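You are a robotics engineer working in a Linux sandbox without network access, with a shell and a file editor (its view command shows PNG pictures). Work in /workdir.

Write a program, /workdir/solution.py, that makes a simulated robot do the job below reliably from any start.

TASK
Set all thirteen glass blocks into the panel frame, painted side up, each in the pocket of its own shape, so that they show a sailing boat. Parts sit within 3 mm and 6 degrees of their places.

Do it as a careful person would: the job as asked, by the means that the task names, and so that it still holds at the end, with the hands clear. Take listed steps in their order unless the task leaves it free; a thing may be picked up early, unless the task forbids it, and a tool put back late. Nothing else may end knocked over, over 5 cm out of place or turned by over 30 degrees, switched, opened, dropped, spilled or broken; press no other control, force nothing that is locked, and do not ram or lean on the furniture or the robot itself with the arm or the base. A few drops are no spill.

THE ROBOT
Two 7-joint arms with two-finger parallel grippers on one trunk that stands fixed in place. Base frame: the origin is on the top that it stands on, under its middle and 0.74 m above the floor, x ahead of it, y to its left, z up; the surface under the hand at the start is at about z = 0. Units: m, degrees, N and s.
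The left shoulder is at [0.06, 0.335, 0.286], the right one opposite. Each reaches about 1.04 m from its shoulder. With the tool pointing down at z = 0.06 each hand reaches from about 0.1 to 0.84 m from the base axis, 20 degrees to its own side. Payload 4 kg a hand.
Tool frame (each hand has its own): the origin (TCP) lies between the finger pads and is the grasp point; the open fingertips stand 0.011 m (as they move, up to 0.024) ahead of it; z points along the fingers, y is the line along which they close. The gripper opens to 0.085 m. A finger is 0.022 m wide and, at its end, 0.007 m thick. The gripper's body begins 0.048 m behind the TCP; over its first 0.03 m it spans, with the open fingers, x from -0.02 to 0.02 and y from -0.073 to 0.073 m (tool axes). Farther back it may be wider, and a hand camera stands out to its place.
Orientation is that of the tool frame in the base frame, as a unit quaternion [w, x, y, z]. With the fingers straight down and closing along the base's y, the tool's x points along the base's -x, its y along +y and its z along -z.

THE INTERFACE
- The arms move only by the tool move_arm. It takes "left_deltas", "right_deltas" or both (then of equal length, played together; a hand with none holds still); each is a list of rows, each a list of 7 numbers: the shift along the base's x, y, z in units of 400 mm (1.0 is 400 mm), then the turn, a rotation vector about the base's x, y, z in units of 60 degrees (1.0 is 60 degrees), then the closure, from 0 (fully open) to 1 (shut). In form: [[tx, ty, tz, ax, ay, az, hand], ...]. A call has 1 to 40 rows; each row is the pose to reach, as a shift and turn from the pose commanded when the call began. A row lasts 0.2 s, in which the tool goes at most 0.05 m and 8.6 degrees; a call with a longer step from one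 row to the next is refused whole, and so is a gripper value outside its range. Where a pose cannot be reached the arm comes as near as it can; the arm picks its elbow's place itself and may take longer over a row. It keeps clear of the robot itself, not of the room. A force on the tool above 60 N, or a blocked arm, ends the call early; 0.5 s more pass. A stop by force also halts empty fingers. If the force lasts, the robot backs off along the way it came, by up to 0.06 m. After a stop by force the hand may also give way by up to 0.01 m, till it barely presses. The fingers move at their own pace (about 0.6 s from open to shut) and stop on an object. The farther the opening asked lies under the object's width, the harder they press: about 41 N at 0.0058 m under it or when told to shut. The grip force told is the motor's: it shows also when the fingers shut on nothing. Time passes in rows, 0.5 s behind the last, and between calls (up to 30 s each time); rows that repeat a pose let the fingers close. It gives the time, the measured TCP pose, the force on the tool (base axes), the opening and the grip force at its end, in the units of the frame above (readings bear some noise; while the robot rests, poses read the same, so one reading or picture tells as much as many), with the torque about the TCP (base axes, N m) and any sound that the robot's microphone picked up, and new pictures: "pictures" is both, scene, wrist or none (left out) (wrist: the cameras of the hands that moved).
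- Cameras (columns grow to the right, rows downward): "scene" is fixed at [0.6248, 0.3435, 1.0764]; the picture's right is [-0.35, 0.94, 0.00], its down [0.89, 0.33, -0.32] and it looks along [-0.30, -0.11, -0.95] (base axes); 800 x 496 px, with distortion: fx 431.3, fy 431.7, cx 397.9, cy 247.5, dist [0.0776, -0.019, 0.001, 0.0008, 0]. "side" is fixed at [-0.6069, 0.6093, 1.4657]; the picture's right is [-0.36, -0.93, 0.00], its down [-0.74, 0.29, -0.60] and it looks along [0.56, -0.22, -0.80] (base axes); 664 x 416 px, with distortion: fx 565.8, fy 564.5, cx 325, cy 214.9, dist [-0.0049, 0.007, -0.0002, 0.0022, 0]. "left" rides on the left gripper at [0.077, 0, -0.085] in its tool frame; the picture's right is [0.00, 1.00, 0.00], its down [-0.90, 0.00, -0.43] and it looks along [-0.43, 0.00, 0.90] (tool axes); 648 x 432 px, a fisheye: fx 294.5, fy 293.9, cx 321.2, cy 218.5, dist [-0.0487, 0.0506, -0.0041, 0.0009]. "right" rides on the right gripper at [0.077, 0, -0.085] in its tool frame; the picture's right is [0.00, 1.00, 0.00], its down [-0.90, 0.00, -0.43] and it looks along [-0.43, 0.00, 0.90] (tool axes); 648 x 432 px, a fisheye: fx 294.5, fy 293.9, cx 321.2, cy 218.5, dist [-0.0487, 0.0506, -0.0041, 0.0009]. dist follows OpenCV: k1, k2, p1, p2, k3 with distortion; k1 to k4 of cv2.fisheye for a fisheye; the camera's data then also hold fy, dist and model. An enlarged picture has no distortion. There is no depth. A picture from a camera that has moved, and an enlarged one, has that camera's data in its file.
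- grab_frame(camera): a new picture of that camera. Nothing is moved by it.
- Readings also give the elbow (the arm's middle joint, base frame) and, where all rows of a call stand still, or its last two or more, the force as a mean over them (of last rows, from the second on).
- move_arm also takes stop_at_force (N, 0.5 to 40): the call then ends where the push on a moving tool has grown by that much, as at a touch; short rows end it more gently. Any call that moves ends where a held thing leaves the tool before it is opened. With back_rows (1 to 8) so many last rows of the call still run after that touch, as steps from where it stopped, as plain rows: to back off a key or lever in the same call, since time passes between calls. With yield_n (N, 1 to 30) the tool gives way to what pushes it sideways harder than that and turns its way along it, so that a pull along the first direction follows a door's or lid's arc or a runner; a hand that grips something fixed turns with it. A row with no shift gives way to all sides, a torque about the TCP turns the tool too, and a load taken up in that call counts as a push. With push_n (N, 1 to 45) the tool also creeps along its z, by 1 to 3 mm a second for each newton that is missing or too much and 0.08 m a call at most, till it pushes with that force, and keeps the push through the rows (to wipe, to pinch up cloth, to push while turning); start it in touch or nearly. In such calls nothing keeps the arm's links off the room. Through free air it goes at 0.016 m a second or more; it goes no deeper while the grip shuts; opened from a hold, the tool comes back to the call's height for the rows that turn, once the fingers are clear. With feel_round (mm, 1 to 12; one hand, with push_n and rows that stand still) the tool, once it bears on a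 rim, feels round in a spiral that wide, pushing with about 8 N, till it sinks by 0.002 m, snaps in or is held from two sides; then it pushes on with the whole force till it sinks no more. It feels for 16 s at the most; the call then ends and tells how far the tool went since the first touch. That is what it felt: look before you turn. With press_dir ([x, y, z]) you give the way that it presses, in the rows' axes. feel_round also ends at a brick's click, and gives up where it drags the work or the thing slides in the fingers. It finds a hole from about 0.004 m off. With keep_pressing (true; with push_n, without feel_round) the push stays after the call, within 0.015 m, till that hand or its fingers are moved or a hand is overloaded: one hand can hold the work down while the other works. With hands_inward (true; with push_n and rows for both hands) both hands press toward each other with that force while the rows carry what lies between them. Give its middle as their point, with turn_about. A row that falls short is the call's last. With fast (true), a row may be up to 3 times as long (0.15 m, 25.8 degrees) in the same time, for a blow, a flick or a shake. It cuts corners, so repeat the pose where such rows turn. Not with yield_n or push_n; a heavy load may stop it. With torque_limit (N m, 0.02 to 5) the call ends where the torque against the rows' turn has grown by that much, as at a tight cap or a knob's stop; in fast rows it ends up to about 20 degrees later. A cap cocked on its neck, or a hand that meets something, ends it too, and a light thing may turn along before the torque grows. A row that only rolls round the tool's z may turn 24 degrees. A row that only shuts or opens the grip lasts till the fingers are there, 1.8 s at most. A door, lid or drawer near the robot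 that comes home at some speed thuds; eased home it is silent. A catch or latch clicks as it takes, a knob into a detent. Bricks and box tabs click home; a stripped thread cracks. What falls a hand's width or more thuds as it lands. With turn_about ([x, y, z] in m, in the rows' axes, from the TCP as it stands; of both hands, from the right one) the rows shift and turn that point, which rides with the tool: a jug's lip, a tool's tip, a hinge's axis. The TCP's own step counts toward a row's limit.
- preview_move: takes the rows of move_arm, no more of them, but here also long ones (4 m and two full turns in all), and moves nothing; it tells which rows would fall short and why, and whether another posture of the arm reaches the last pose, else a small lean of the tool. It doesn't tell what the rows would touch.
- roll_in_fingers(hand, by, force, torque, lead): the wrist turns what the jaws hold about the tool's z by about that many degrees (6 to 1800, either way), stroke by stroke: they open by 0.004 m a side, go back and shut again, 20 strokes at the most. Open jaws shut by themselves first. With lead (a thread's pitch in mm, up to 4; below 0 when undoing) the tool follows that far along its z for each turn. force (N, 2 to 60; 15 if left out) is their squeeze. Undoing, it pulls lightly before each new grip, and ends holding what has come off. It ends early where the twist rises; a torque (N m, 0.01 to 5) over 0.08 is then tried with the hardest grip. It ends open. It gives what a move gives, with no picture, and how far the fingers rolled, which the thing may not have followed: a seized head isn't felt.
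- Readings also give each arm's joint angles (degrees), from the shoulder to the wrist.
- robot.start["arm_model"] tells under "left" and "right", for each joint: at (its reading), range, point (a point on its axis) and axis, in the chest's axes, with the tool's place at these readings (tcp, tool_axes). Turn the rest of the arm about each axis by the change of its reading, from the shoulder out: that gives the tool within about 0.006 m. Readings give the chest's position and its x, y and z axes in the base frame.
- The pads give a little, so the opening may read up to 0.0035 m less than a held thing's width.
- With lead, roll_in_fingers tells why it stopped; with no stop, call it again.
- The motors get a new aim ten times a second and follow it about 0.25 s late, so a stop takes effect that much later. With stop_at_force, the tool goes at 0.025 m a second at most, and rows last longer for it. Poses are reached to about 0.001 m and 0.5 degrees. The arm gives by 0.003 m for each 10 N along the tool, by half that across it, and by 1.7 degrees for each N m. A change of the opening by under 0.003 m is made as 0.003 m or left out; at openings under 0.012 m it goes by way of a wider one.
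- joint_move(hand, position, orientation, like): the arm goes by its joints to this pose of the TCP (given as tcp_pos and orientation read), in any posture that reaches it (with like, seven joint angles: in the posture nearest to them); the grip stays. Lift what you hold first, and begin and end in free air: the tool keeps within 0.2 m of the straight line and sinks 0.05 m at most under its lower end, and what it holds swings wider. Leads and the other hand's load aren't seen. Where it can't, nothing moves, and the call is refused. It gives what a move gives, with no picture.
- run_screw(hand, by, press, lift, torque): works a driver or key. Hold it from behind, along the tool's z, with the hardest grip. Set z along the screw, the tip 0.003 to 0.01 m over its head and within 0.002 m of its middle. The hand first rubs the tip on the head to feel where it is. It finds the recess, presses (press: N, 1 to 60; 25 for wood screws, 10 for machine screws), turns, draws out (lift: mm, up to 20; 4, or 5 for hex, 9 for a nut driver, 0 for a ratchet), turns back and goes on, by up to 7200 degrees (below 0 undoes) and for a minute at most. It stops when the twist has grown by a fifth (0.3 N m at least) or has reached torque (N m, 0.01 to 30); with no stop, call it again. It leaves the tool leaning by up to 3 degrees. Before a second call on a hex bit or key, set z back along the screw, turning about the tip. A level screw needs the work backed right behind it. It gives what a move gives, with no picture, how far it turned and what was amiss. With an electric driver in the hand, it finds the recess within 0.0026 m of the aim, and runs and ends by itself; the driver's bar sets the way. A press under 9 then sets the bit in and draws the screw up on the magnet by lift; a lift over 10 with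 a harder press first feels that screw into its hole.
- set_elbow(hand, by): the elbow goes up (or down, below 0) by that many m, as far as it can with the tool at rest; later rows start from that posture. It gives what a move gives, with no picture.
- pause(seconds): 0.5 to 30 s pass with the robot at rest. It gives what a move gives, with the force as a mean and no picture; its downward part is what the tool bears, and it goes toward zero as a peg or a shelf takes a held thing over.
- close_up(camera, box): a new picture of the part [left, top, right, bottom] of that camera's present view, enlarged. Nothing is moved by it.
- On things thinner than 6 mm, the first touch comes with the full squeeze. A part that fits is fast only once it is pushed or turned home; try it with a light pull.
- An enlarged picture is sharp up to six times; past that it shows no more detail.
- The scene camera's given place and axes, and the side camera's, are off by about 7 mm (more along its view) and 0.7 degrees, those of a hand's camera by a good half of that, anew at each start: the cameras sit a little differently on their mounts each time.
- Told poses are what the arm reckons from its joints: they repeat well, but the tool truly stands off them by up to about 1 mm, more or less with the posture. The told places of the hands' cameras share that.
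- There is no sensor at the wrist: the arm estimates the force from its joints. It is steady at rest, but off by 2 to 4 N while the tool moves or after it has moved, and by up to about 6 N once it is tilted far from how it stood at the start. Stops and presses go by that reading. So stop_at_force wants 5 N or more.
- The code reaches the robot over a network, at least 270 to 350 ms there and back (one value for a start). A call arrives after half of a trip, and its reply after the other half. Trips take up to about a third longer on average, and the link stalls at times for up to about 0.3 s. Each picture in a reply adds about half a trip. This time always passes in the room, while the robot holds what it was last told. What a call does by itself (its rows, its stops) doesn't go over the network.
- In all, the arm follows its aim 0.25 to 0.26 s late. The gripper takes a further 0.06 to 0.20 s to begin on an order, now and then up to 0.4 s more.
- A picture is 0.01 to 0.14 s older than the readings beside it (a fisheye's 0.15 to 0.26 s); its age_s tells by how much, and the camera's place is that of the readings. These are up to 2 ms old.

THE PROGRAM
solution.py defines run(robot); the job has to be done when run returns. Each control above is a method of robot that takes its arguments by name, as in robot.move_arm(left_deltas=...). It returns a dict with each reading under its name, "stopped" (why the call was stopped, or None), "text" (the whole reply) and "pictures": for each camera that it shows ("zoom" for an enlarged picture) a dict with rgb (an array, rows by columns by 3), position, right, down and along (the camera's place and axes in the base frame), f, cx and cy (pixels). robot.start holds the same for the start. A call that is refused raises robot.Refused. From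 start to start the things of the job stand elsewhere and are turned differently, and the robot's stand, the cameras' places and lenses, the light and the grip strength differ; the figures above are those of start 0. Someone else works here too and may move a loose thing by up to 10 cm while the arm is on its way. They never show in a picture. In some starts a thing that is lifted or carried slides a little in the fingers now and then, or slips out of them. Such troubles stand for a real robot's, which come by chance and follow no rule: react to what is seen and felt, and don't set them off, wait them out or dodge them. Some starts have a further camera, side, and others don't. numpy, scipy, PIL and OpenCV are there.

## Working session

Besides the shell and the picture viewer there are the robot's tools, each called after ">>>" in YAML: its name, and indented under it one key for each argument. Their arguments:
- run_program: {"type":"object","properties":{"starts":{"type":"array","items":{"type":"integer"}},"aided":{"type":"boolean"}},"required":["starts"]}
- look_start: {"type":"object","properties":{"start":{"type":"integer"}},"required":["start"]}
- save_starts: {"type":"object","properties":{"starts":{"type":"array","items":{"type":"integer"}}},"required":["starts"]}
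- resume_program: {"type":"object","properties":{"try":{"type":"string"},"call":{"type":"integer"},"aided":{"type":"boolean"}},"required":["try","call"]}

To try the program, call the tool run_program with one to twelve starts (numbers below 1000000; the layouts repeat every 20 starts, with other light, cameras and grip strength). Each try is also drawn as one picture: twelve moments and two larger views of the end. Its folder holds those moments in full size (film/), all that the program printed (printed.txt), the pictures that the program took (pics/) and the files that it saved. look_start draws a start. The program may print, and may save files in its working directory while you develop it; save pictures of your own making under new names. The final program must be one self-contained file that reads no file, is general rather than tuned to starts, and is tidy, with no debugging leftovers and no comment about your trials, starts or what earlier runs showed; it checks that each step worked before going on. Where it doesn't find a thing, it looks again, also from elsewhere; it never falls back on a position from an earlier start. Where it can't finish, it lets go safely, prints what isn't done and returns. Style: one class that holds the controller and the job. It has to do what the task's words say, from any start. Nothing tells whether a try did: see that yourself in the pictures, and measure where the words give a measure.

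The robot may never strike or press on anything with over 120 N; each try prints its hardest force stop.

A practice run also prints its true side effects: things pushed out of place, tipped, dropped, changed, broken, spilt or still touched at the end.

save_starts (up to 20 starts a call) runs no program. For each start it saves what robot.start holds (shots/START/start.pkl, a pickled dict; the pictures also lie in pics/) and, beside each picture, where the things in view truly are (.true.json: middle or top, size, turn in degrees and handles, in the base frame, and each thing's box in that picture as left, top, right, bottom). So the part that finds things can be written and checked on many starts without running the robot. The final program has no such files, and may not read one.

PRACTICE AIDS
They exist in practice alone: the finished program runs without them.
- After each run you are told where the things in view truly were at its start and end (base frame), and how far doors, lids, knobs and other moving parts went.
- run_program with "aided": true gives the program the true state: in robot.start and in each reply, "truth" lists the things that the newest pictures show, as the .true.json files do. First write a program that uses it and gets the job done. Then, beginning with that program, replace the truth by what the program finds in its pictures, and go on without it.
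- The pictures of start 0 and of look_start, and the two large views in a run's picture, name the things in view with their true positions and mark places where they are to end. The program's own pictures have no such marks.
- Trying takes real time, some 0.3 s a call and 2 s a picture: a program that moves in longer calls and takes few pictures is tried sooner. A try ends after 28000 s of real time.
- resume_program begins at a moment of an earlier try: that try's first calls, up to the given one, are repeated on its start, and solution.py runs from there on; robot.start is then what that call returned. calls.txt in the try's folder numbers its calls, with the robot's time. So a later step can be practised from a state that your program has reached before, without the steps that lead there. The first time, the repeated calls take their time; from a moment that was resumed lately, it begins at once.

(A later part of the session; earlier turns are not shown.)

```bash
cd /workdir/runs; p(){ awk -v a=$2 -v b=$3 '$1>=a && $1<=b' $1/trace.txt | cut -c1-220 | uniq -w 60; }; p 011_start11 37 42; echo; p 011_start3 213 228; echo; p 011_start5 42 50; p 011_start5 151 154 | head -12; p 011_start5 219 219 | head -4;  p 011_start5 264 264 | head -4
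```

```text
 37   87.4     move_arm left 4 [0.4512, 0.2314, 0.0691] w 0.0432 F [1.3, -0.2, 1.8] g 0.1 q [14.6, 32.5, 0.5, 113.9, 0.0, 33.0, 31.9]  
 38   89.9     move_arm left 3 [0.4511, 0.2316, 0.0326] w 0.0432 F [0.3, -0.5, 1.0] g 0.1 q [13.6, 37.6, -0.2, 114.2, -0.1, 28.5, 32.8]  
 39   91.7     move_arm left 3 [0.4511, 0.2316, 0.0327] w 0.0132 F [0.3, -0.5, 1.2] g 0.1 q [13.6, 37.6, -0.2, 114.2, -0.1, 28.5, 32.8]  
 40   93.5     move_arm left 3 [0.4511, 0.2316, 0.0327] w 0.0432 F [0.3, -0.6, 1.1] g 0.1 q [13.6, 37.6, -0.2, 114.2, -0.1, 28.5, 32.8]  
 41   95.6     move_arm left 6 [0.4519, 0.2315, 0.1144] w 0.0432 F [0.5, 0.7, 0.6] g 0.1 q [13.3, 27.8, -0.6, 110.4, 0.2, 42.1, 32.5]  
 41   95.6   = take -> False 
 41   95.6 = direct_plan teal -> plan(left kind=[180.0, 0.0, 0.0] gcost=0.00 turn=-224 b=0 l=0 gap=0.040 cost=0.60 q=[40.0, 31.0, 37.0, 112.0, -26.0, 46.0, -122.0] goal=<231.9 -28.5 29.3 y-90.2 t0.0>) 
 41   95.6 transfer teal plan(left kind=[180.0, 0.0, 0.0] gcost=0.00 turn=-224 b=0 l=0 gap=0.040 cost=0.60 q=[40.0, 31.0, 37.0, 112.0, -26.0, 46.0, -122.0] goal=<231.9 -28.5 29.3 y-90.2 t0.0>)
 41   95.6     = make_room left -> True 
 42  100.6     joint_move left  [0.4433, 0.2351, 0.1059] w 0.0432 F [1.4, -0.8, 0.0] g 0.1 q [27.4, 29.5, 19.2, 111.0, -13.5, 44.1, -44.0] dq 1.1 

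213  477.1     move_arm left 3 [0.5464, 0.1932, 0.0366] w 0.0329 F [-2.3, -1.9, 1.6] g 40.4 q [15.2, 45.1, -0.3, 93.9, -0.3, 40.9, 9.4]  
213  477.1   = take -> True 
214  482.6   move_arm left 23 [0.2753, 0.0741, 0.0802] w 0.0329 F [-2.8, -0.1, 1.5] g 40.7 q [36.3, 27.1, -17.5, 125.1, 15.9, 29.8, 24.1]  
214  482.6   insert left red <-0.5 -0.0 14.1 y0.0 t180.0>
215  482.6     view 48 left zoom
215  482.6       paint red fit(<273.9 72.9 65.7 y-90.2 t0.1> s=0.95 n=143 e=0.15 {0: 0.91, 1: 1.0, 2: 0.95, 3: 1.0})
215  482.6     = fit_held red -> <273.9 72.9 65.7 y-90.2 t0.1> 
215  482.6     = fit_frame <309.2 69.7 15.0 y-89.8 t0.0> -> fit(<309.0 70.8 14.8 y-89.8 t0.0> s=0.57 n=49 e=0.13 {0: 1.0, 3: 1.0, 4: 0.0, 5: 1.0, 6: 0.11, 7: 0.0}) 
215  482.6     lower left <276.2 75.6 80.3 y177.9 t179.7> <276.3 75.5 43.3 y177.9 t179.7> 0.0032
216  485.5       move_arm left 3 [0.2762, 0.0753, 0.0533] w 0.0329 F [-2.2, -0.1, 1.4] g 40.7 q [39.2, 30.7, -14.1, 126.6, 18.7, 24.3, 20.9]  
217  487.1       move_arm left 3 [0.2764, 0.0754, 0.0477] w 0.0329 F [-1.9, 0.6, -0.1] g 40.9 q [38.8, 31.7, -14.1, 126.7, 18.8, 23.3, 21.3]  
217  487.1     = lower -> False 
218  488.8     move_arm left 4 [0.2757, 0.0756, 0.0796] w 0.0329 F [-1.2, -0.1, 1.5] g 40.8 q [35.7, 26.9, -17.7, 125.7, 16.1, 28.9, 23.7]  
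218  488.8     = is_free left -> True 
219  490.1     move_arm left 2 [0.2767, 0.0762, 0.0799] w 0.0329 F [-1.7, -0.7, -0.3] g 40.8 q [35.8, 27.1, -17.7, 125.1, 16.1, 29.8, 23.8]  
220  490.1     view 49 left zoom
220  490.1       paint red fit(<275.5 75.1 65.8 y-89.7 t0.1> s=0.95 n=143 e=0.13 {0: 0.91, 1: 1.0, 2: 0.95, 3: 1.0})
220  490.1     = fit_held red -> <275.5 75.1 65.8 y-89.7 t0.1> 
220  490.1     = fit_frame <309.0 70.8 15.0 y-89.8 t0.0> -> fit(<309.0 71.1 14.7 y-89.8 t0.0> s=0.41 n=36 e=0.21 {0: 1.0, 3: 1.0, 4: 0.0, 5: 0.15, 6: 0.0, 7: 0.0}) 
221  490.1     view 50 left wide
222  490.1     view 51 scene wide
223  490.1     view 52 side wide
223  490.1     find_frame [ns, ns, ns]
223  490.1       = fit_frame <310.0 72.0 15.0 y-88.0 t0.0> -> fit(<309.6 70.7 15.2 y-89.8 t0.1> s=0.65 n=154 e=0.32 {0: 1.0, 1: 1.0, 2: 1.0, 3: 1.0, 4: 0.1, 5: 0.96, 6: 0.33, 7: 0.52}) 
223  490.1       = fit_frame <313.5 71.9 15.0 y-92.5 t0.0> -> fit(<309.5 70.7 15.2 y-89.7 t0.2> s=0.65 n=151 e=0.33 {0: 1.0, 1: 1.0, 2: 1.0, 3: 0.0, 4: 0.12, 5: 0.96, 6: 0.33, 7: 0.52}) 
223  490.1       = fit_frame <455.0 -43.0 15.0 y90.0 t0.0> -> fit(<462.1 -46.9 18.3 y90.6 t0.0> s=0.08 n=9 e=0.23 {1: 0.17, 4: 0.0, 5: 0.0, 6: 0.0, 7: 0.0}) 
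223  490.1       = fit_frame <306.9 73.0 15.0 y-87.5 t0.0> -> fit(<309.6 70.6 15.3 y-89.8 t0.1> s=0.67 n=168 e=0.32 {0: 1.0, 1: 1.0, 2: 1.0, 3: 1.0, 4: 0.1, 5: 0.96, 6: 0.35, 7: 0.52}) 
223  490.1       = fit_frame <331.2 -91.7 15.0 y-75.0 t0.0> -> fit(<334.3 -88.9 11.4 y-71.1 t0.1> s=0.23 n=16 e=0.22 {0: 0.22, 2: 0.0, 3: 0.26, 6: 0.0, 7: 0.0}) 
223  490.1       = fit_frame <309.6 68.5 15.0 y-87.5 t0.0> -> fit(<309.6 70.7 15.2 y-89.8 t0.1> s=0.65 n=155 e=0.32 {0: 1.0, 1: 1.0, 2: 1.0, 3: 1.0, 4: 0.1, 5: 0.96, 6: 0.33, 7: 0.52}) 
223  490.1     = find_frame -> True (0.7s)
223  490.1     = is_free left -> True 
224  494.5     move_arm left 2 [0.2781, 0.075, 0.0854] w 0.0329 F [-2.3, -0.3, 1.1] g 41.0 q [27.6, 29.8, -23.3, 120.0, 10.4, 37.2, 32.5]  
225  494.5     view 53 left zoom
225  494.5       paint red fit(<275.2 74.2 71.4 y-89.7 t6.7> s=0.94 n=141 e=0.14 {0: 0.89, 1: 1.0, 2: 0.94, 3: 1.0})
225  494.5     = fit_held red -> <275.2 74.2 71.4 y-89.7 t6.7> 
225  494.5     = fit_frame <309.6 70.6 15.0 y-89.8 t0.0> -> fit(<309.1 71.1 15.2 y-89.7 t0.1> s=0.78 n=71 e=0.41 {0: 1.0, 3: 1.0, 4: 0.06, 5: 0.62, 6: 1.0, 7: 1.0}) 
225  494.5     lower left <276.3 75.6 80.5 y72.6 t179.7> <276.3 75.4 43.5 y72.6 t179.7> 0.0034
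226  497.5       move_arm left 3 [0.276, 0.0752, 0.054] w 0.0329 F [-1.9, -0.6, 1.1] g 41.2 q [37.9, 30.6, -15.1, 126.9, 18.6, 23.9, 21.5]  
227  499.0       move_arm left 3 [0.2767, 0.0757, 0.0473] w 0.0329 F [-4.0, -1.0, 0.3] g 41.4 q [38.6, 31.8, -14.4, 126.7, 19.1, 23.4, 21.1]  
227  499.0     = lower -> True 
227  499.0     let_go left red <275.1 74.6 29.3 y-89.7 t0.1>
228  500.7       move_arm left 3 [0.2767, 0.0756, 0.0473] w 0.038 F [-3.4, -0.6, 1.6] g 0.0 q [38.6, 31.8, -14.4, 126.7, 19.1, 23.4, 21.1]  

 42  117.3       move_arm left 3 [0.1118, -0.0052, 0.0403] w 0.0288 F [-1.4, -0.9, -0.3] g 24.9 q [58.9, 65.7, -31.6, 79.6, 14.7, 88.0, 153.5]  
 42  117.3     = lower -> True 
 42  117.3     let_go left navy <105.5 7.4 29.1 y-67.1 t0.0>
 43  118.9       move_arm left 3 [0.1118, -0.0053, 0.0401] w 0.034 F [-1.5, -1.1, 0.4] g 0.0 q [58.9, 65.8, -31.6, 79.6, 14.7, 87.9, 153.5]  
 44  121.0       move_arm left 6 [0.1335, -0.0566, 0.1202] w 0.034 F [-1.9, 0.0, 0.1] g 0.1 q [60.8, 63.1, -31.9, 64.7, 12.5, 104.2, 155.5]  
 44  121.0       inspect left navy [0.105, 0.007, 0.029] 0.0760
 45  121.0         view 14 left zoom
 45  121.0           paint navy fit(<106.2 7.0 28.7 y-67.1 t0.3> s=0.80 n=80 e=0.12 {0: 0.31, 1: 1.0, 2: 1.0, 3: 1.0})
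 45  121.0         = fit_resting navy -> None 
 45  121.0           paint navy fit(<106.0 8.0 24.9 y-67.0 t0.2> s=0.71 n=71 e=0.20 {0: 0.0, 1: 1.0, 2: 1.0, 3: 1.0})
 45  121.0         = fit_resting navy -> None 
 45  121.0         = fit_resting white -> None 
 45  121.0         = fit_resting cream -> None 
 45  121.0           paint navy fit(<106.3 6.9 28.6 y-67.1 t1.8> s=0.84 n=84 e=0.12 {0: 0.45, 1: 1.0, 2: 1.0, 3: 1.0})
 45  121.0           paint navy fit(<106.3 7.0 28.5 y-67.1 t1.6> s=0.84 n=84 e=0.12 {0: 0.45, 1: 1.0, 2: 1.0, 3: 1.0})
 45  121.0           paint navy fit(<106.3 6.9 28.6 y-67.1 t1.8> s=0.84 n=84 e=0.12 {0: 0.45, 1: 1.0, 2: 1.0, 3: 1.0})
 45  121.0           paint navy fit(<106.3 7.0 28.4 y-67.1 t1.8> s=0.84 n=84 e=0.12 {0: 0.45, 1: 1.0, 2: 1.0, 3: 1.0})
 45  121.0           paint navy fit(<106.3 7.0 28.3 y-67.1 t1.6> s=0.84 n=84 e=0.11 {0: 0.45, 1: 1.0, 2: 1.0, 3: 1.0})
 45  121.0           paint navy fit(<106.3 6.9 28.7 y-67.2 t2.1> s=0.84 n=84 e=0.13 {0: 0.45, 1: 1.0, 2: 1.0, 3: 1.0})
 45  121.0           paint navy fit(<106.3 7.0 28.4 y-67.1 t1.7> s=0.84 n=84 e=0.12 {0: 0.45, 1: 1.0, 2: 1.0, 3: 1.0})
 45  121.0           paint navy fit(<106.3 6.9 28.7 y-67.2 t1.9> s=0.84 n=84 e=0.13 {0: 0.45, 1: 1.0, 2: 1.0, 3: 1.0})
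 45  121.0           paint navy fit(<106.3 6.8 29.0 y-67.2 t2.3> s=0.83 n=83 e=0.14 {0: 0.41, 1: 1.0, 2: 1.0, 3: 1.0})
 45  121.0           paint navy fit(<106.3 6.9 28.7 y-67.2 t1.9> s=0.84 n=84 e=0.13 {0: 0.45, 1: 1.0, 2: 1.0, 3: 1.0})
 45  121.0           paint navy fit(<106.3 7.0 28.4 y-67.1 t1.5> s=0.84 n=84 e=0.11 {0: 0.45, 1: 1.0, 2: 1.0, 3: 1.0})
 45  121.0           paint navy fit(<106.5 6.4 30.1 y-67.3 t3.5> s=0.84 n=84 e=0.21 {0: 0.45, 1: 1.0, 2: 1.0, 3: 1.0})
 45  121.0           paint navy fit(<106.4 6.6 29.4 y-67.2 t2.7> s=0.81 n=81 e=0.10 {0: 0.34, 1: 1.0, 2: 1.0, 3: 1.0})
 45  121.0           paint navy fit(<106.4 6.4 30.1 y-67.3 t3.4> s=0.83 n=83 e=0.19 {0: 0.41, 1: 1.0, 2: 1.0, 3: 1.0})
 45  121.0           paint navy fit(<107.8 3.2 46.7 y-68.7 t27.5> s=0.84 n=84 e=0.14 {0: 0.97, 1: 1.0, 2: 0.86, 3: 0.41})
 45  121.0           paint navy fit(<106.4 6.6 29.4 y-67.2 t2.7> s=0.81 n=81 e=0.10 {0: 0.34, 1: 1.0, 2: 1.0, 3: 1.0})
 45  121.0           paint navy fit(<107.8 3.2 46.8 y-68.7 t27.4> s=0.84 n=84 e=0.20 {0: 0.97, 1: 1.0, 2: 0.86, 3: 0.41})
 45  121.0         = fits_anyhow navy -> [] 
 45  121.0       = inspect -> False 
 45  121.0       look_for navy <105.5 7.4 29.1 y-67.1 t0.0>
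 45  121.0         look_at [left, right] [0.105, 0.007, 0.029] 0.2600 []
 46  124.3               joint_move left  [0.2213, -0.035, 0.2363] w 0.034 F [-2.3, -0.8, 0.6] g 0.3 q [58.1, 36.9, -15.5, 75.2, 7.5, 95.8, 144.1] dq 2.6 
 47  126.6               joint_move left  [0.2863, 0.037, 0.3582] w 0.034 F [-1.9, 0.0, -0.6] g 0.0 q [57.4, 10.0, 5.1, 86.0, 0.5, 87.0, 135.5] dq 1.0 
 48  128.7               joint_move left  [0.2251, -0.0059, 0.5764] w 0.034 F [0.4, -0.4, -0.5] g 0.0 q [34.7, -8.5, -10.4, 73.1, -21.2, 88.0, 156.8] dq 0.2 
 49  131.5               joint_move left  [0.2705, -0.0403, 0.9194] w 0.034 F [1.6, 0.0, -1.7] g 0.1 q [47.1, -11.4, -5.7, 50.8, -10.0, 54.7, 149.3] dq 0.7 
 50  134.3               joint_move left  [0.133, 0.2003, 1.25] w 0.034 F [0.8, -0.1, 0.4] g 0.1 q [58.4, -14.9, -0.1, 29.3, -1.9, 20.7, 143.9] dq 1.9 
 50  134.3             = make_room right -> True 
151  357.0   move_arm left 5 [0.2555, -0.096, 0.0762] w 0.0447 F [-0.4, -0.6, -0.7] g 24.8 q [89.0, 41.8, 37.4, 101.1, -33.0, 48.5, -148.6]  
151  357.0   insert left right sky <1.9 0.0 9.7 y0.0 t180.0>
152  357.0     view 32 left zoom
152  357.0       paint right sky fit(<253.9 -95.1 67.0 y-67.3 t0.5> s=0.78 n=80 e=0.11 {0: 0.06, 1: 1.0, 2: 0.82, 3: 1.0})
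152  357.0       paint right sky fit(<255.2 -96.8 64.0 y-67.8 t2.4> s=0.78 n=80 e=0.06 {0: 0.06, 1: 1.0, 2: 0.82, 3: 1.0})
152  357.0       paint right sky fit(<253.2 -94.2 68.5 y-66.8 t2.3> s=0.79 n=81 e=0.15 {0: 0.11, 1: 1.0, 2: 0.82, 3: 1.0})
152  357.0       paint right sky fit(<254.3 -95.6 66.2 y-67.5 t0.3> s=0.81 n=83 e=0.05 {0: 0.22, 1: 1.0, 2: 0.82, 3: 1.0})
152  357.0       paint right sky fit(<254.2 -95.6 66.2 y-67.5 t0.3> s=0.79 n=81 e=0.07 {0: 0.11, 1: 1.0, 2: 0.82, 3: 1.0})
152  357.0       paint right sky fit(<256.3 -98.1 61.5 y-68.3 t5.0> s=0.78 n=80 e=0.11 {0: 0.06, 1: 1.0, 2: 0.82, 3: 1.0})
152  357.0       paint right sky fit(<255.2 -96.8 63.9 y-67.9 t2.6> s=0.78 n=80 e=0.05 {0: 0.06, 1: 1.0, 2: 0.82, 3: 1.0})
152  357.0       paint right sky fit(<253.8 -94.5 66.5 y-67.9 t3.3> s=0.73 n=74 e=0.25 {0: 0.39, 1: 1.0, 2: 0.86, 3: 0.55})
152  357.0       paint right sky fit(<253.7 -94.9 67.3 y-67.2 t0.9> s=0.81 n=83 e=0.06 {0: 0.22, 1: 1.0, 2: 0.82, 3: 1.0})
219  490.0     view 50 right zoom
219  490.0       paint cream fit(<269.5 10.0 64.2 y-66.8 t2.5> s=0.70 n=57 e=0.18 {0: 0.38, 1: 0.48, 2: 1.0, 3: 1.0})
219  490.0       paint cream fit(<269.5 9.9 64.3 y-66.8 t2.6> s=0.70 n=57 e=0.20 {0: 0.38, 1: 0.48, 2: 1.0, 3: 1.0})
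219  490.0       paint cream fit(<269.5 10.0 64.2 y-66.8 t2.4> s=0.71 n=58 e=0.17 {0: 0.38, 1: 0.52, 2: 1.0, 3: 1.0})
264  577.9     view 61 right zoom
264  577.9       paint aqua fit(<147.6 22.9 66.2 y-67.2 t0.2> s=0.80 n=69 e=0.10 {0: 0.44, 1: 0.9, 2: 1.0, 3: 1.0})
264  577.9       paint aqua fit(<147.6 22.9 66.2 y-67.2 t0.4> s=0.80 n=69 e=0.12 {0: 0.44, 1: 0.9, 2: 1.0, 3: 1.0})
264  577.9       paint aqua fit(<147.6 22.9 66.2 y-67.2 t0.2> s=0.79 n=68 e=0.11 {0: 0.41, 1: 0.9, 2: 1.0, 3: 1.0})
```

```bash
cd /workdir; ls; ls dev runs; wc -l dev/p*.py dev/hook.py; cat dev/build.py
```

```text
dev
dev_v1
pics
runs
shots
solution.py
start0
dev:
anom.py
ba.npy
ba.py
build.py
common.py
corr.pkl
hook.py
kin0.py
kin1.py
lib.py
p0_head.py
p1_geo.py
p2_cam.py
p3_vis.py
p4_det.py
p5_kin.py
p6_plan.py
p7_job.py
rl.py
show.py
t.py
t_br.py
t_col.py
t_det.py
t_exact.py
t_frame.py
t_held.py
t_held2.py
t_lay.py
t_paint.py
t_plan.py
t_stuck.py
t_stuck2.py
t_stuck3.py
t_tab.py
t_tab2.py
x_probe.py
xlib.py

runs:
002_start17
003_start17
004_start17
005_start17
008_start4
009_start0
010_start5
011_start11
011_start2
011_start3
011_start5
   15 dev/p0_head.py
  164 dev/p1_geo.py
   47 dev/p2_cam.py
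  233 dev/p3_vis.py
  113 dev/p4_det.py
  176 dev/p5_kin.py
  204 dev/p6_plan.py
  572 dev/p7_job.py
   73 dev/hook.py
 1597 total
import glob,sys
parts=[open(f).read().strip('\n') for f in sorted(glob.glob('/workdir/dev/p[0-9]_*.py'))]
s=parts[0]+'\n\n'+'\n\n\n'.join(parts[1:])+'\n'
if 'final' not in sys.argv: s+=open('/workdir/dev/hook.py').read()
for a in sys.argv[1:]:
    if a.endswith('.py'): s+=open(a).read()
open('/workdir/solution.py','w').write(s); print(len(s.split('\n')),'lines')
```

```bash
cd /workdir/dev; cat p0_head.py p1_geo.py p2_cam.py p3_vis.py
```

```text
"""Sets thirteen glass blocks into the pockets of a panel frame.

The cameras are calibrated on the frame itself. Each block is then found, gripped by its two
parallel sides, measured in the hand over its pocket and lowered into it. A block that no arm
can carry straight to its pocket is first moved to a free place on the table.
Poses are 4 x 4 matrices in the base frame; lengths are metres and angles radians.
"""
import itertools
from types import SimpleNamespace

import cv2
import numpy as np
from scipy.optimize import least_squares, linear_sum_assignment
from scipy.spatial.transform import Rotation

# ----------------------------------------------------------------------------- the parts

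FRAME_HALF = np.array([0.113, 0.107])
FRAME_TOP = 0.015
POCKET_FLOOR = 0.007
CHAMFER_WIDTH, CHAMFER_DEPTH = 0.0015, 0.002
BLOCK_HEIGHT, PAINT_THICKNESS = 0.022, 0.0003
SEATED_TOP = POCKET_FLOOR + BLOCK_HEIGHT
# Distances from the middle line of a bar of the frame.
POCKET_INSET, BLOCK_INSET, PAINT_INSET = 0.006, 0.0065, 0.0085
# The bars' middle lines in mm: each row's lower and upper y, the lower and upper x of its
# cross bars, and the blocks between them.
PATTERN = (
    (-99, -57, ((-47, -29), (41, 27)), ("navy", "teal", "blue")),
    (-57, -11, ((-43, -63), (33, 59)), ("aqua", "red", "green")),
    (-11, 47, ((-65, -43), (3, 3), (63, 43)), ("left sky", "white", "orange", "right sky")),
    (47, 99, ((-43, -25), (9, 9)), ("pale blue", "cream", "yellow")),
)
PATTERN_HALF_WIDTH = 105
# Each paint's brightness, warmth and greenness (see `tones`), less those of the wooden table.
PAINTS = {
    "navy": (-0.62, -1.18, -0.23), "teal": (-0.34, -1.19, 0.35), "blue": (-0.41, -1.31, -0.07),
    "aqua": (-0.08, -0.89, 0.18), "red": (-0.61, 0.64, -0.48), "green": (-0.25, -0.61, 0.39),
    "left sky": (0.10, -0.77, 0.01), "white": (0.32, -0.35, -0.05), "orange": (-0.27, 0.73, -0.11),
    "right sky": (-0.01, -0.93, 0.01), "pale blue": (0.14, -0.68, -0.01), "cream": (0.21, -0.18, 0.0),
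    "yellow": (-0.17, 0.82, 0.35),
}


# ----------------------------------------------------------------------------- geometry

def pose(position=(0, 0, 0), turn=(0, 0, 0)):
    """The pose with that position and rotation vector."""
    result = np.eye(4)
    result[:3, :3] = cv2.Rodrigues(np.asarray(turn, float))[0]
    result[:3, 3] = position
    return result


def flat_pose(x, y, z, yaw):
    return pose((x, y, z), (0, 0, yaw))


def inverse(a):
    result = np.eye(4)
    result[:3, :3] = a[:3, :3].T
    result[:3, 3] = -a[:3, 3] @ a[:3, :3]
    return result


def apply(a, points):
    return np.asarray(points) @ a[:3, :3].T + a[:3, 3]


def shifted(a, shift):
    result = a.copy()
    result[:3, 3] += shift
    return result


def turn_of(a):
    return Rotation.from_matrix(a[..., :3, :3]).as_rotvec()


def twist_of(a):
    """Position and rotation vector of a pose, as six numbers."""
    return np.r_[a[:3, 3], turn_of(a)]


def yaw_of(a):
    return np.arctan2(a[1, 0] - a[0, 1], a[0, 0] + a[1, 1])


def tilt_of(a):
    return np.arccos(np.clip(a[2, 2], -1, 1))


def levelled(a, z):
    return flat_pose(a[0, 3], a[1, 3], z, yaw_of(a))


def raised(a, by):
    return shifted(a, (0, 0, by))


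def apart(a, b):
    """The distance between two poses, seen from above."""
    return np.linalg.norm(a[:2, 3] - b[:2, 3])


def is_near(a, b, distance, degrees):
    twist = twist_of(inverse(a) @ b)
    return np.linalg.norm(twist[:3]) < distance and np.linalg.norm(twist[3:]) < np.radians(degrees)


def wrap(angle):
    return (angle + np.pi) % (2 * np.pi) - np.pi


def at_height(points, z):
    return np.column_stack([points, np.full(len(points), z)])


def inward_normals(polygon):
    edges = np.roll(polygon, -1, 0) - polygon
    return np.column_stack([-edges[:, 1], edges[:, 0]]) / np.linalg.norm(edges, axis=1)[:, None]


def inset(polygon, by):
    """A convex, anticlockwise polygon with every side moved inward."""
    after = inward_normals(polygon)
    before = np.roll(after, 1, 0)
    return polygon + by * (before + after) / (1 + (before * after).sum(1))[:, None]


def depth_inside(polygon, points):
    """How far points lie inside a convex, anticlockwise polygon; negative outside."""
    normals = inward_normals(polygon)
    return (points[..., :2] @ normals.T - (normals * polygon).sum(1)).min(-1)


def outline(polygon, spacing, margin):
    """Points along a polygon's sides, with their inward normals and the numbers of their sides."""
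    points, normals, sides = [], [], []
    for side, (a, b, normal) in enumerate(zip(polygon, np.roll(polygon, -1, 0), inward_normals(polygon))):
        length = np.linalg.norm(b - a)
        along = np.linspace(margin, length - margin, max(3, round(length / spacing)))
        points.append(a + along[:, None] / length * (b - a))
        normals.append(np.tile(normal, (len(along), 1)))
        sides.append(np.full(len(along), side))
    return np.vstack(points), np.vstack(normals), np.concatenate(sides)


def prism(polygon, low, high):
    return np.vstack([at_height(polygon, low), at_height(polygon, high)])


def ring(middle, radius):
    angles = np.radians(np.arange(0, 360, 30))
    return middle + radius * at_height(np.column_stack([np.cos(angles), np.sin(angles)]), 0)


def make_shapes():
    """Each block's outlines. Its own frame lies in the middle of its painted top, x along its row."""
    shapes = {}
    for row, (low, high, bars, names) in enumerate(PATTERN):
        bars = [(-PATTERN_HALF_WIDTH,) * 2, *bars, (PATTERN_HALF_WIDTH,) * 2]
        for name, left, right in zip(names, bars, bars[1:]):
            cell = np.array([(left[0], low), (right[0], low), (right[1], high), (left[1], high)]) / 1000
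            body = inset(cell, BLOCK_INSET)
            middle = body.mean(0)
            shapes[name] = SimpleNamespace(
                name=name, row=row, body=body - middle, paint=inset(cell, PAINT_INSET) - middle,
                corners=prism(body - middle, -BLOCK_HEIGHT, 0), width=np.ptp(body[:, 1]),
                radius=np.linalg.norm(body - middle, axis=1).max(), pocket=inset(cell, POCKET_INSET),
                tone=np.array(PAINTS[name]), seat=pose((*middle, SEATED_TOP - FRAME_TOP)),
                symmetries=(0, np.pi) if left[0] == left[1] and right[0] == right[1] else (0,))
    return shapes


SHAPES = make_shapes()
# The frame's own frame lies in the middle of its top.
FRAME_OUTLINE = FRAME_HALF * [(-1, -1), (1, -1), (1, 1), (-1, 1)]


# ----------------------------------------------------------------------------- cameras

def told_pose(picture):
    result = np.eye(4)
    axes = np.column_stack([picture["right"], picture["down"], picture["along"]])
    result[:3, :3] = Rotation.from_matrix(axes).as_matrix()
    result[:3, 3] = picture["position"]
    return result


def lens_of(picture):
    return SimpleNamespace(
        focus=np.array([picture["f"], picture.get("fy", picture["f"])]),
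        centre=np.array([picture["cx"], picture["cy"]]), size=np.array(picture["rgb"].shape[1::-1]),
        dist=np.array(picture.get("dist", np.zeros(5)), float), fisheye=picture.get("model") == "fisheye")


def to_pixels(lens, points):
    """Pixels of points given in the camera's frame."""
    x, y, z = np.moveaxis(points, -1, 0)
    k = lens.dist
    if lens.fisheye:
        radius = np.hypot(x, y) + 1e-12
        angle = np.minimum(np.arctan2(radius, z), 1.5)
        square = angle * angle
        scale = angle * (1 + square * (k[0] + square * (k[1] + square * (k[2] + square * k[3])))) / radius
        x, y = x * scale, y * scale
    else:
        z = np.maximum(z, 1e-3)
        x, y = x / z, y / z
        if k.any():
            square = np.minimum(x * x + y * y, 2)
            scale = 1 + square * (k[0] + square * (k[1] + square * k[4]))
            x, y = (x * scale + 2 * k[2] * x * y + k[3] * (square + 2 * x * x),
                    y * scale + 2 * k[3] * x * y + k[2] * (square + 2 * y * y))
    return np.stack([x, y], -1) * lens.focus + lens.centre


def project(view, points):
    return to_pixels(view.lens, apply(inverse(view.pose), points))


def sample(image, pixels):
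    pixels = np.clip(pixels, -100, 5000).astype(np.float32)
    return cv2.remap(image, pixels[..., 0], pixels[..., 1], cv2.INTER_LINEAR)


# ----------------------------------------------------------------------------- vision

def make_view(picture, correction):
    """A picture with its corrected camera pose, and its colours as logarithms."""
    rgb = np.asarray(picture["rgb"], np.float32)
    view = SimpleNamespace(lens=lens_of(picture), told=told_pose(picture), rgb=rgb, wood=None)
    view.pose = view.told @ correction
    view.log = np.log(cv2.GaussianBlur(rgb, (0, 0), 0.7) + 8)
    view.open = np.ones(rgb.shape[:2], np.uint8)
    if view.lens.fisheye:
        view.open = cv2.erode((rgb.max(2) > 3).astype(np.uint8), np.ones((5, 5), np.uint8))
    return view


def hide(view, corners, margin=3):
    """Marks the part of a view that a convex body covers."""
    local = apply(inverse(view.pose), corners)
    if view.lens.fisheye:
        local = ((local[:, None] + local[None]) / 2).reshape(-1, 3)
    local = local[local[:, 2] > 0.005]
    if len(local) >= 3:
        hull = cv2.convexHull(np.clip(to_pixels(view.lens, local), -9000, 9000).astype(np.int32))
        cv2.fillConvexPoly(view.open, hull, 0)
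        cv2.polylines(view.open, [hull], True, 0, 2 * margin)


def copy_of(view):
    return SimpleNamespace(**{**vars(view), "open": view.open.copy()})


def is_open(view, pixels):
    return sample(view.open, np.atleast_2d(pixels)[None] if pixels.ndim < 3 else pixels) > 0


def top_view(view, low, high, z, step):
    """The view's colours as seen from above on a level plane. Rows run along y, columns along x."""
    xs, ys = np.arange(low[0], high[0], step), np.arange(low[1], high[1], step)
    grid = np.stack([*np.meshgrid(xs, ys), np.full((len(ys), len(xs)), z)], -1).astype(np.float32)
    local = apply(inverse(view.pose).astype(np.float32), grid)
    pixels = to_pixels(view.lens, local)
    seen = (local[..., 2] > 0.3 * np.linalg.norm(local, axis=-1)) & (sample(view.open, pixels) > 0)
    seen &= ((pixels > 1) & (pixels < view.lens.size - 2)).all(-1)
    return SimpleNamespace(log=sample(view.log, pixels), seen=seen, low=np.asarray(low), step=step, z=z,
                           grid=grid)


def tones(log):
    """Brightness, warmth and greenness of logarithmic colours."""
    red, green, blue = np.moveaxis(log, -1, 0)
    return np.stack([(red + green + blue) / 3, red - blue, green - (red + blue) / 2], -1)


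def wood_tone(view):
    """The tones of the table in a view, or None where it shows too little of it."""
    colours = tones(view.log[::4, ::4][view.open[::4, ::4] > 0])
    colours = colours[(colours[:, 0] > 4) & (colours[:, 1] > 0.2) & (colours[:, 1] < 1.1)
                      & (np.abs(colours[:, 2] - 0.05) < 0.2)]
    if len(colours) < 300:
        return None
    warm = np.percentile(colours[:, 1], 80)
    return np.median(colours[np.abs(colours[:, 1] - warm) < 0.1], 0)


def fill(image, polygon, value):
    cv2.fillConvexPoly(image, np.round(polygon * 16).astype(np.int32), value, cv2.LINE_8, 4)


def turned(polygon, angle):
    return polygon @ np.array([[np.cos(angle), np.sin(angle)], [-np.sin(angle), np.cos(angle)]])


def best_match(image, top, draw, radius, angles):
    """Where a drawn pattern answers best in a top view: its score and its pose."""
    half = int(radius / top.step) + 2
    padded = cv2.copyMakeBorder(image, half, half, half, half, cv2.BORDER_CONSTANT, value=0)
    best = (-np.inf, None)
    for angle in angles:
        pattern = np.zeros((2 * half + 1,) * 2, np.float32)
        draw(pattern, lambda polygon: turned(polygon, angle) / top.step + half)
        for part in (pattern > 0, pattern < 0):
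            pattern[part] /= np.abs(pattern[part]).sum()
        _, score, _, place = cv2.minMaxLoc(cv2.matchTemplate(padded, pattern, cv2.TM_CCORR))
        if score > best[0]:
            best = (score, flat_pose(*(top.low + np.array(place) * top.step), top.z, angle))
    return best


def search_frame(view, low, high, angles):
    """The frame's rough pose in a view, from its dark lattice, and how well it stands out (0 to 1)."""
    def draw(pattern, place):
        fill(pattern, place(inset(FRAME_OUTLINE, -0.012)), -1)
        fill(pattern, place(inset(FRAME_OUTLINE, 0.002)), 1)
        for shape in SHAPES.values():
            fill(pattern, place(inset(shape.pocket, 0.002)), -1)

    top = top_view(view, low, high, FRAME_TOP, 0.004)
    dark = np.clip((view.wood[0] - 0.45 - tones(top.log)[..., 0]) / 0.4, 0, 1) - 0.5
    return best_match((dark * top.seen).astype(np.float32), top, draw, 0.18, angles)


def find_edges(view, pixels, across, reach, by_colour):
    """The sharpest step to a brighter or an even colour along each direction: its offset and its strength."""
    steps = np.arange(-reach - 1.5, reach + 1.6, 0.5)
    along = across[:, ::-1] * [1, -1]
    line = pixels[:, None] + across[:, None] * steps[:, None]
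    colours = sum(sample(view.rgb, line + along[:, None] * side) for side in (-2, -1, 0, 1, 2)) / 5
    profile = colours.mean(2)
    if by_colour:
        inner = colours[:, -3:].mean(1, keepdims=True)
        profile = -np.linalg.norm(colours - inner, axis=2)
        if reach > 2.5:
            # Whatever lies beyond the first clear change of colour does not count.
            profile = np.maximum(profile, -0.2 * (inner.max(2) + 20))
            profile = np.minimum.accumulate(profile[:, ::-1], axis=1)[:, ::-1]
    profile = cv2.GaussianBlur(np.ascontiguousarray(profile), (5, 1), 1.0)
    slope = profile[:, 2:] - profile[:, :-2]
    steps = steps[1:-1]
    rows = np.arange(len(slope))
    peak = (slope * (1 - 0.4 * (steps / steps[-1]) ** 2))[:, 1:-1].argmax(1) + 1
    before, at, after = slope[rows, peak - 1], slope[rows, peak], slope[rows, peak + 1]
    offset = steps[peak] + 0.25 * np.clip((before - after) / np.minimum(before - 2 * at + after, -1e-6), -2, 2)
    return offset, np.where((peak > 1) & (peak < len(steps) - 2), at, 0)


def fit_edges(view, start, edges, spread, reach, contrast, by_colour=False):
    """Refines a thing's pose on edges that get brighter along their normals.

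    `edges` gives points, normals, group numbers and leeways in the thing's frame for a camera
    position there. `spread` is how far the pose may plausibly lie from `start`, as a twist.
    """
    to_camera, current, spread = inverse(view.pose), start, np.asarray(spread, float)
    fit = SimpleNamespace(pose=start, support=0.0, count=0, error=np.inf, groups={})
    for fraction in (1, 0.7, 0.4, 0.2, 0):
        relative = to_camera @ current
        points, normals, groups, leeway = edges(inverse(relative)[:3, 3])
        pixels, stepped, beside = (to_pixels(view.lens, apply(relative, points + 1e-3 * shift))
                                   for shift in (0, normals, np.cross(normals, (0, 0, 1))))
        across = (beside - pixels)[:, ::-1] * [1, -1]
        across /= np.linalg.norm(across, axis=1)[:, None] + 1e-9
        scale = ((stepped - pixels) * across).sum(1) * 1e3
        across *= np.where(scale < 0, -1, 1)[:, None]
        keep = ((pixels > 4) & (pixels < view.lens.size - 5)).all(1) & is_open(view, pixels)[0]
        if keep.sum() < 12:
            return fit
        points, pixels, across, groups = points[keep], pixels[keep], across[keep], groups[keep]
        window = float(np.clip(fraction * reach * np.median(np.abs(scale[keep])), 2, 40))
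        leeway = np.abs(leeway * scale)[keep]
        stride = across * (1 + leeway / window)[:, None]
        offset, strength = find_edges(view, pixels, stride, window, by_colour)
        found, clear = pixels + stride * offset[:, None], strength > contrast
        tolerance = max(0.5, window / 5) + leeway
        for _ in range(3):
            relative = to_camera @ current
            pixels = to_pixels(view.lens, apply(relative, points))
            miss = ((found - pixels) * across).sum(1)
            nudges = np.concatenate([np.broadcast_to(np.eye(3)[:, None], (3, len(points), 3)),
                                     np.cross(np.eye(3)[:, None], points)]) * 1e-5
            slopes = ((to_pixels(view.lens, apply(relative, points + nudges)) - pixels) * across).sum(-1) * 1e5
            trust = clear / (1 + (miss / tolerance) ** 2) / (2 * tolerance) ** 2
            step = np.linalg.solve((slopes * trust) @ slopes.T + np.diag(spread ** -2),
                                   slopes @ (trust * miss) - twist_of(inverse(start) @ current) / spread ** 2)
            current = current @ pose(step[:3], step[3:])
    miss = np.maximum(np.abs(miss) - leeway, 0)
    good = clear & (miss < 0.9)
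    return SimpleNamespace(
        pose=current, support=good.mean(), count=int(good.sum()),
        error=np.sqrt(np.mean(miss[good] ** 2)) if good.any() else np.inf,
        groups={int(group): float(good[groups == group].mean()) for group in np.unique(groups)})


def fit_frame(view, start, spread, reach, filled=()):
    """The frame's pose from the rims of its empty pockets and from its outer edges."""
    rim = outline(FRAME_OUTLINE, 0.004, 0.006)
    pockets = [outline(shape.pocket, 0.003, 0.004) for name, shape in SHAPES.items() if name not in filled]
    view = copy_of(view)
    for name in filled:
        hide(view, apply(start @ SHAPES[name].seat, prism(inset(SHAPES[name].body, -0.001), -0.014, 0)))

    def edges(camera):
        averted = ((camera[:2] - rim[0]) * rim[1]).sum(1) > 0
        parts = [(at_height(rim[0], 0)[averted], at_height(-rim[1], 0)[averted], rim[2][averted])]
        for points, normals, sides in pockets:
            slant = ((camera[:2] - points) * normals).sum(1) / camera[2]
            at_top = slant < -CHAMFER_WIDTH / CHAMFER_DEPTH
            z = np.where(slant > 0, POCKET_FLOOR - FRAME_TOP, np.where(at_top, 0, -CHAMFER_DEPTH))
            points = points - CHAMFER_WIDTH * normals * at_top[:, None]
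            parts.append((np.column_stack([points, z]), at_height(normals, 0), sides + 4))
        return *(np.concatenate(part) for part in zip(*parts)), 0

    return fit_edges(view, start, edges, spread, reach, contrast=8)


def fit_paint(view, shape, start, spread, reach):
    """A block's pose from the edges of its paint."""
    points, normals, sides = outline(shape.paint, 0.0015, 0.002)

    def edges(camera):
        slant = ((camera[:2] - points) * normals).sum(1) / camera[2]
        # Seen flatly, a far edge blends into the glass rim behind it, and a near one shows its thickness.
        rim = 0.0006 * (slant > 0.4)
        return (np.column_stack([points - rim[:, None] * normals, -PAINT_THICKNESS * (slant < 0)]),
                at_height(normals, 0), sides, rim + PAINT_THICKNESS / 2 * np.maximum(-slant - 0.4, 0))

    return fit_edges(view, start, edges, spread, reach, contrast=5, by_colour=True)


def is_firm(fit):
    """Whether a fit of the frame rests on edges both along and across its rows."""
    along, across = ([part for group, part in fit.groups.items() if group % 2 == odd] for odd in (0, 1))
    return fit.support > 0.5 and max(along, default=0) > 0.45 and max(across, default=0) > 0.45


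def is_whole(fit):
    """Whether a fit of a block has found all four edges of its paint."""
    return len(fit.groups) == 4 and min(fit.groups.values()) > 0.5 and fit.support > 0.8


def solve_mount(sights, frame):
    """A hand camera's correction and the frame's pose, from sights of it, and the worst sight's miss (1 is usual).

    A sight is the camera's told pose and the frame's pose as seen from the camera.
    """
    def unpack(numbers):
        return pose(numbers[:3], numbers[3:6]), levelled(frame, FRAME_TOP) @ flat_pose(*numbers[6:8], 0, numbers[8])

    def misses(numbers):
        correction, place = unpack(numbers)
        seen = [twist_of(inverse(place) @ told @ correction @ local) for told, local in sights]
        return np.r_[(seen / np.repeat((3e-4, 2e-3), 3)).ravel(), numbers / np.repeat((0.003, 0.008, 0.02), 3)]

    best = least_squares(misses, np.zeros(9), x_scale=1e-3)
    return *unpack(best.x), np.abs(best.fun[:-9]).max()
```

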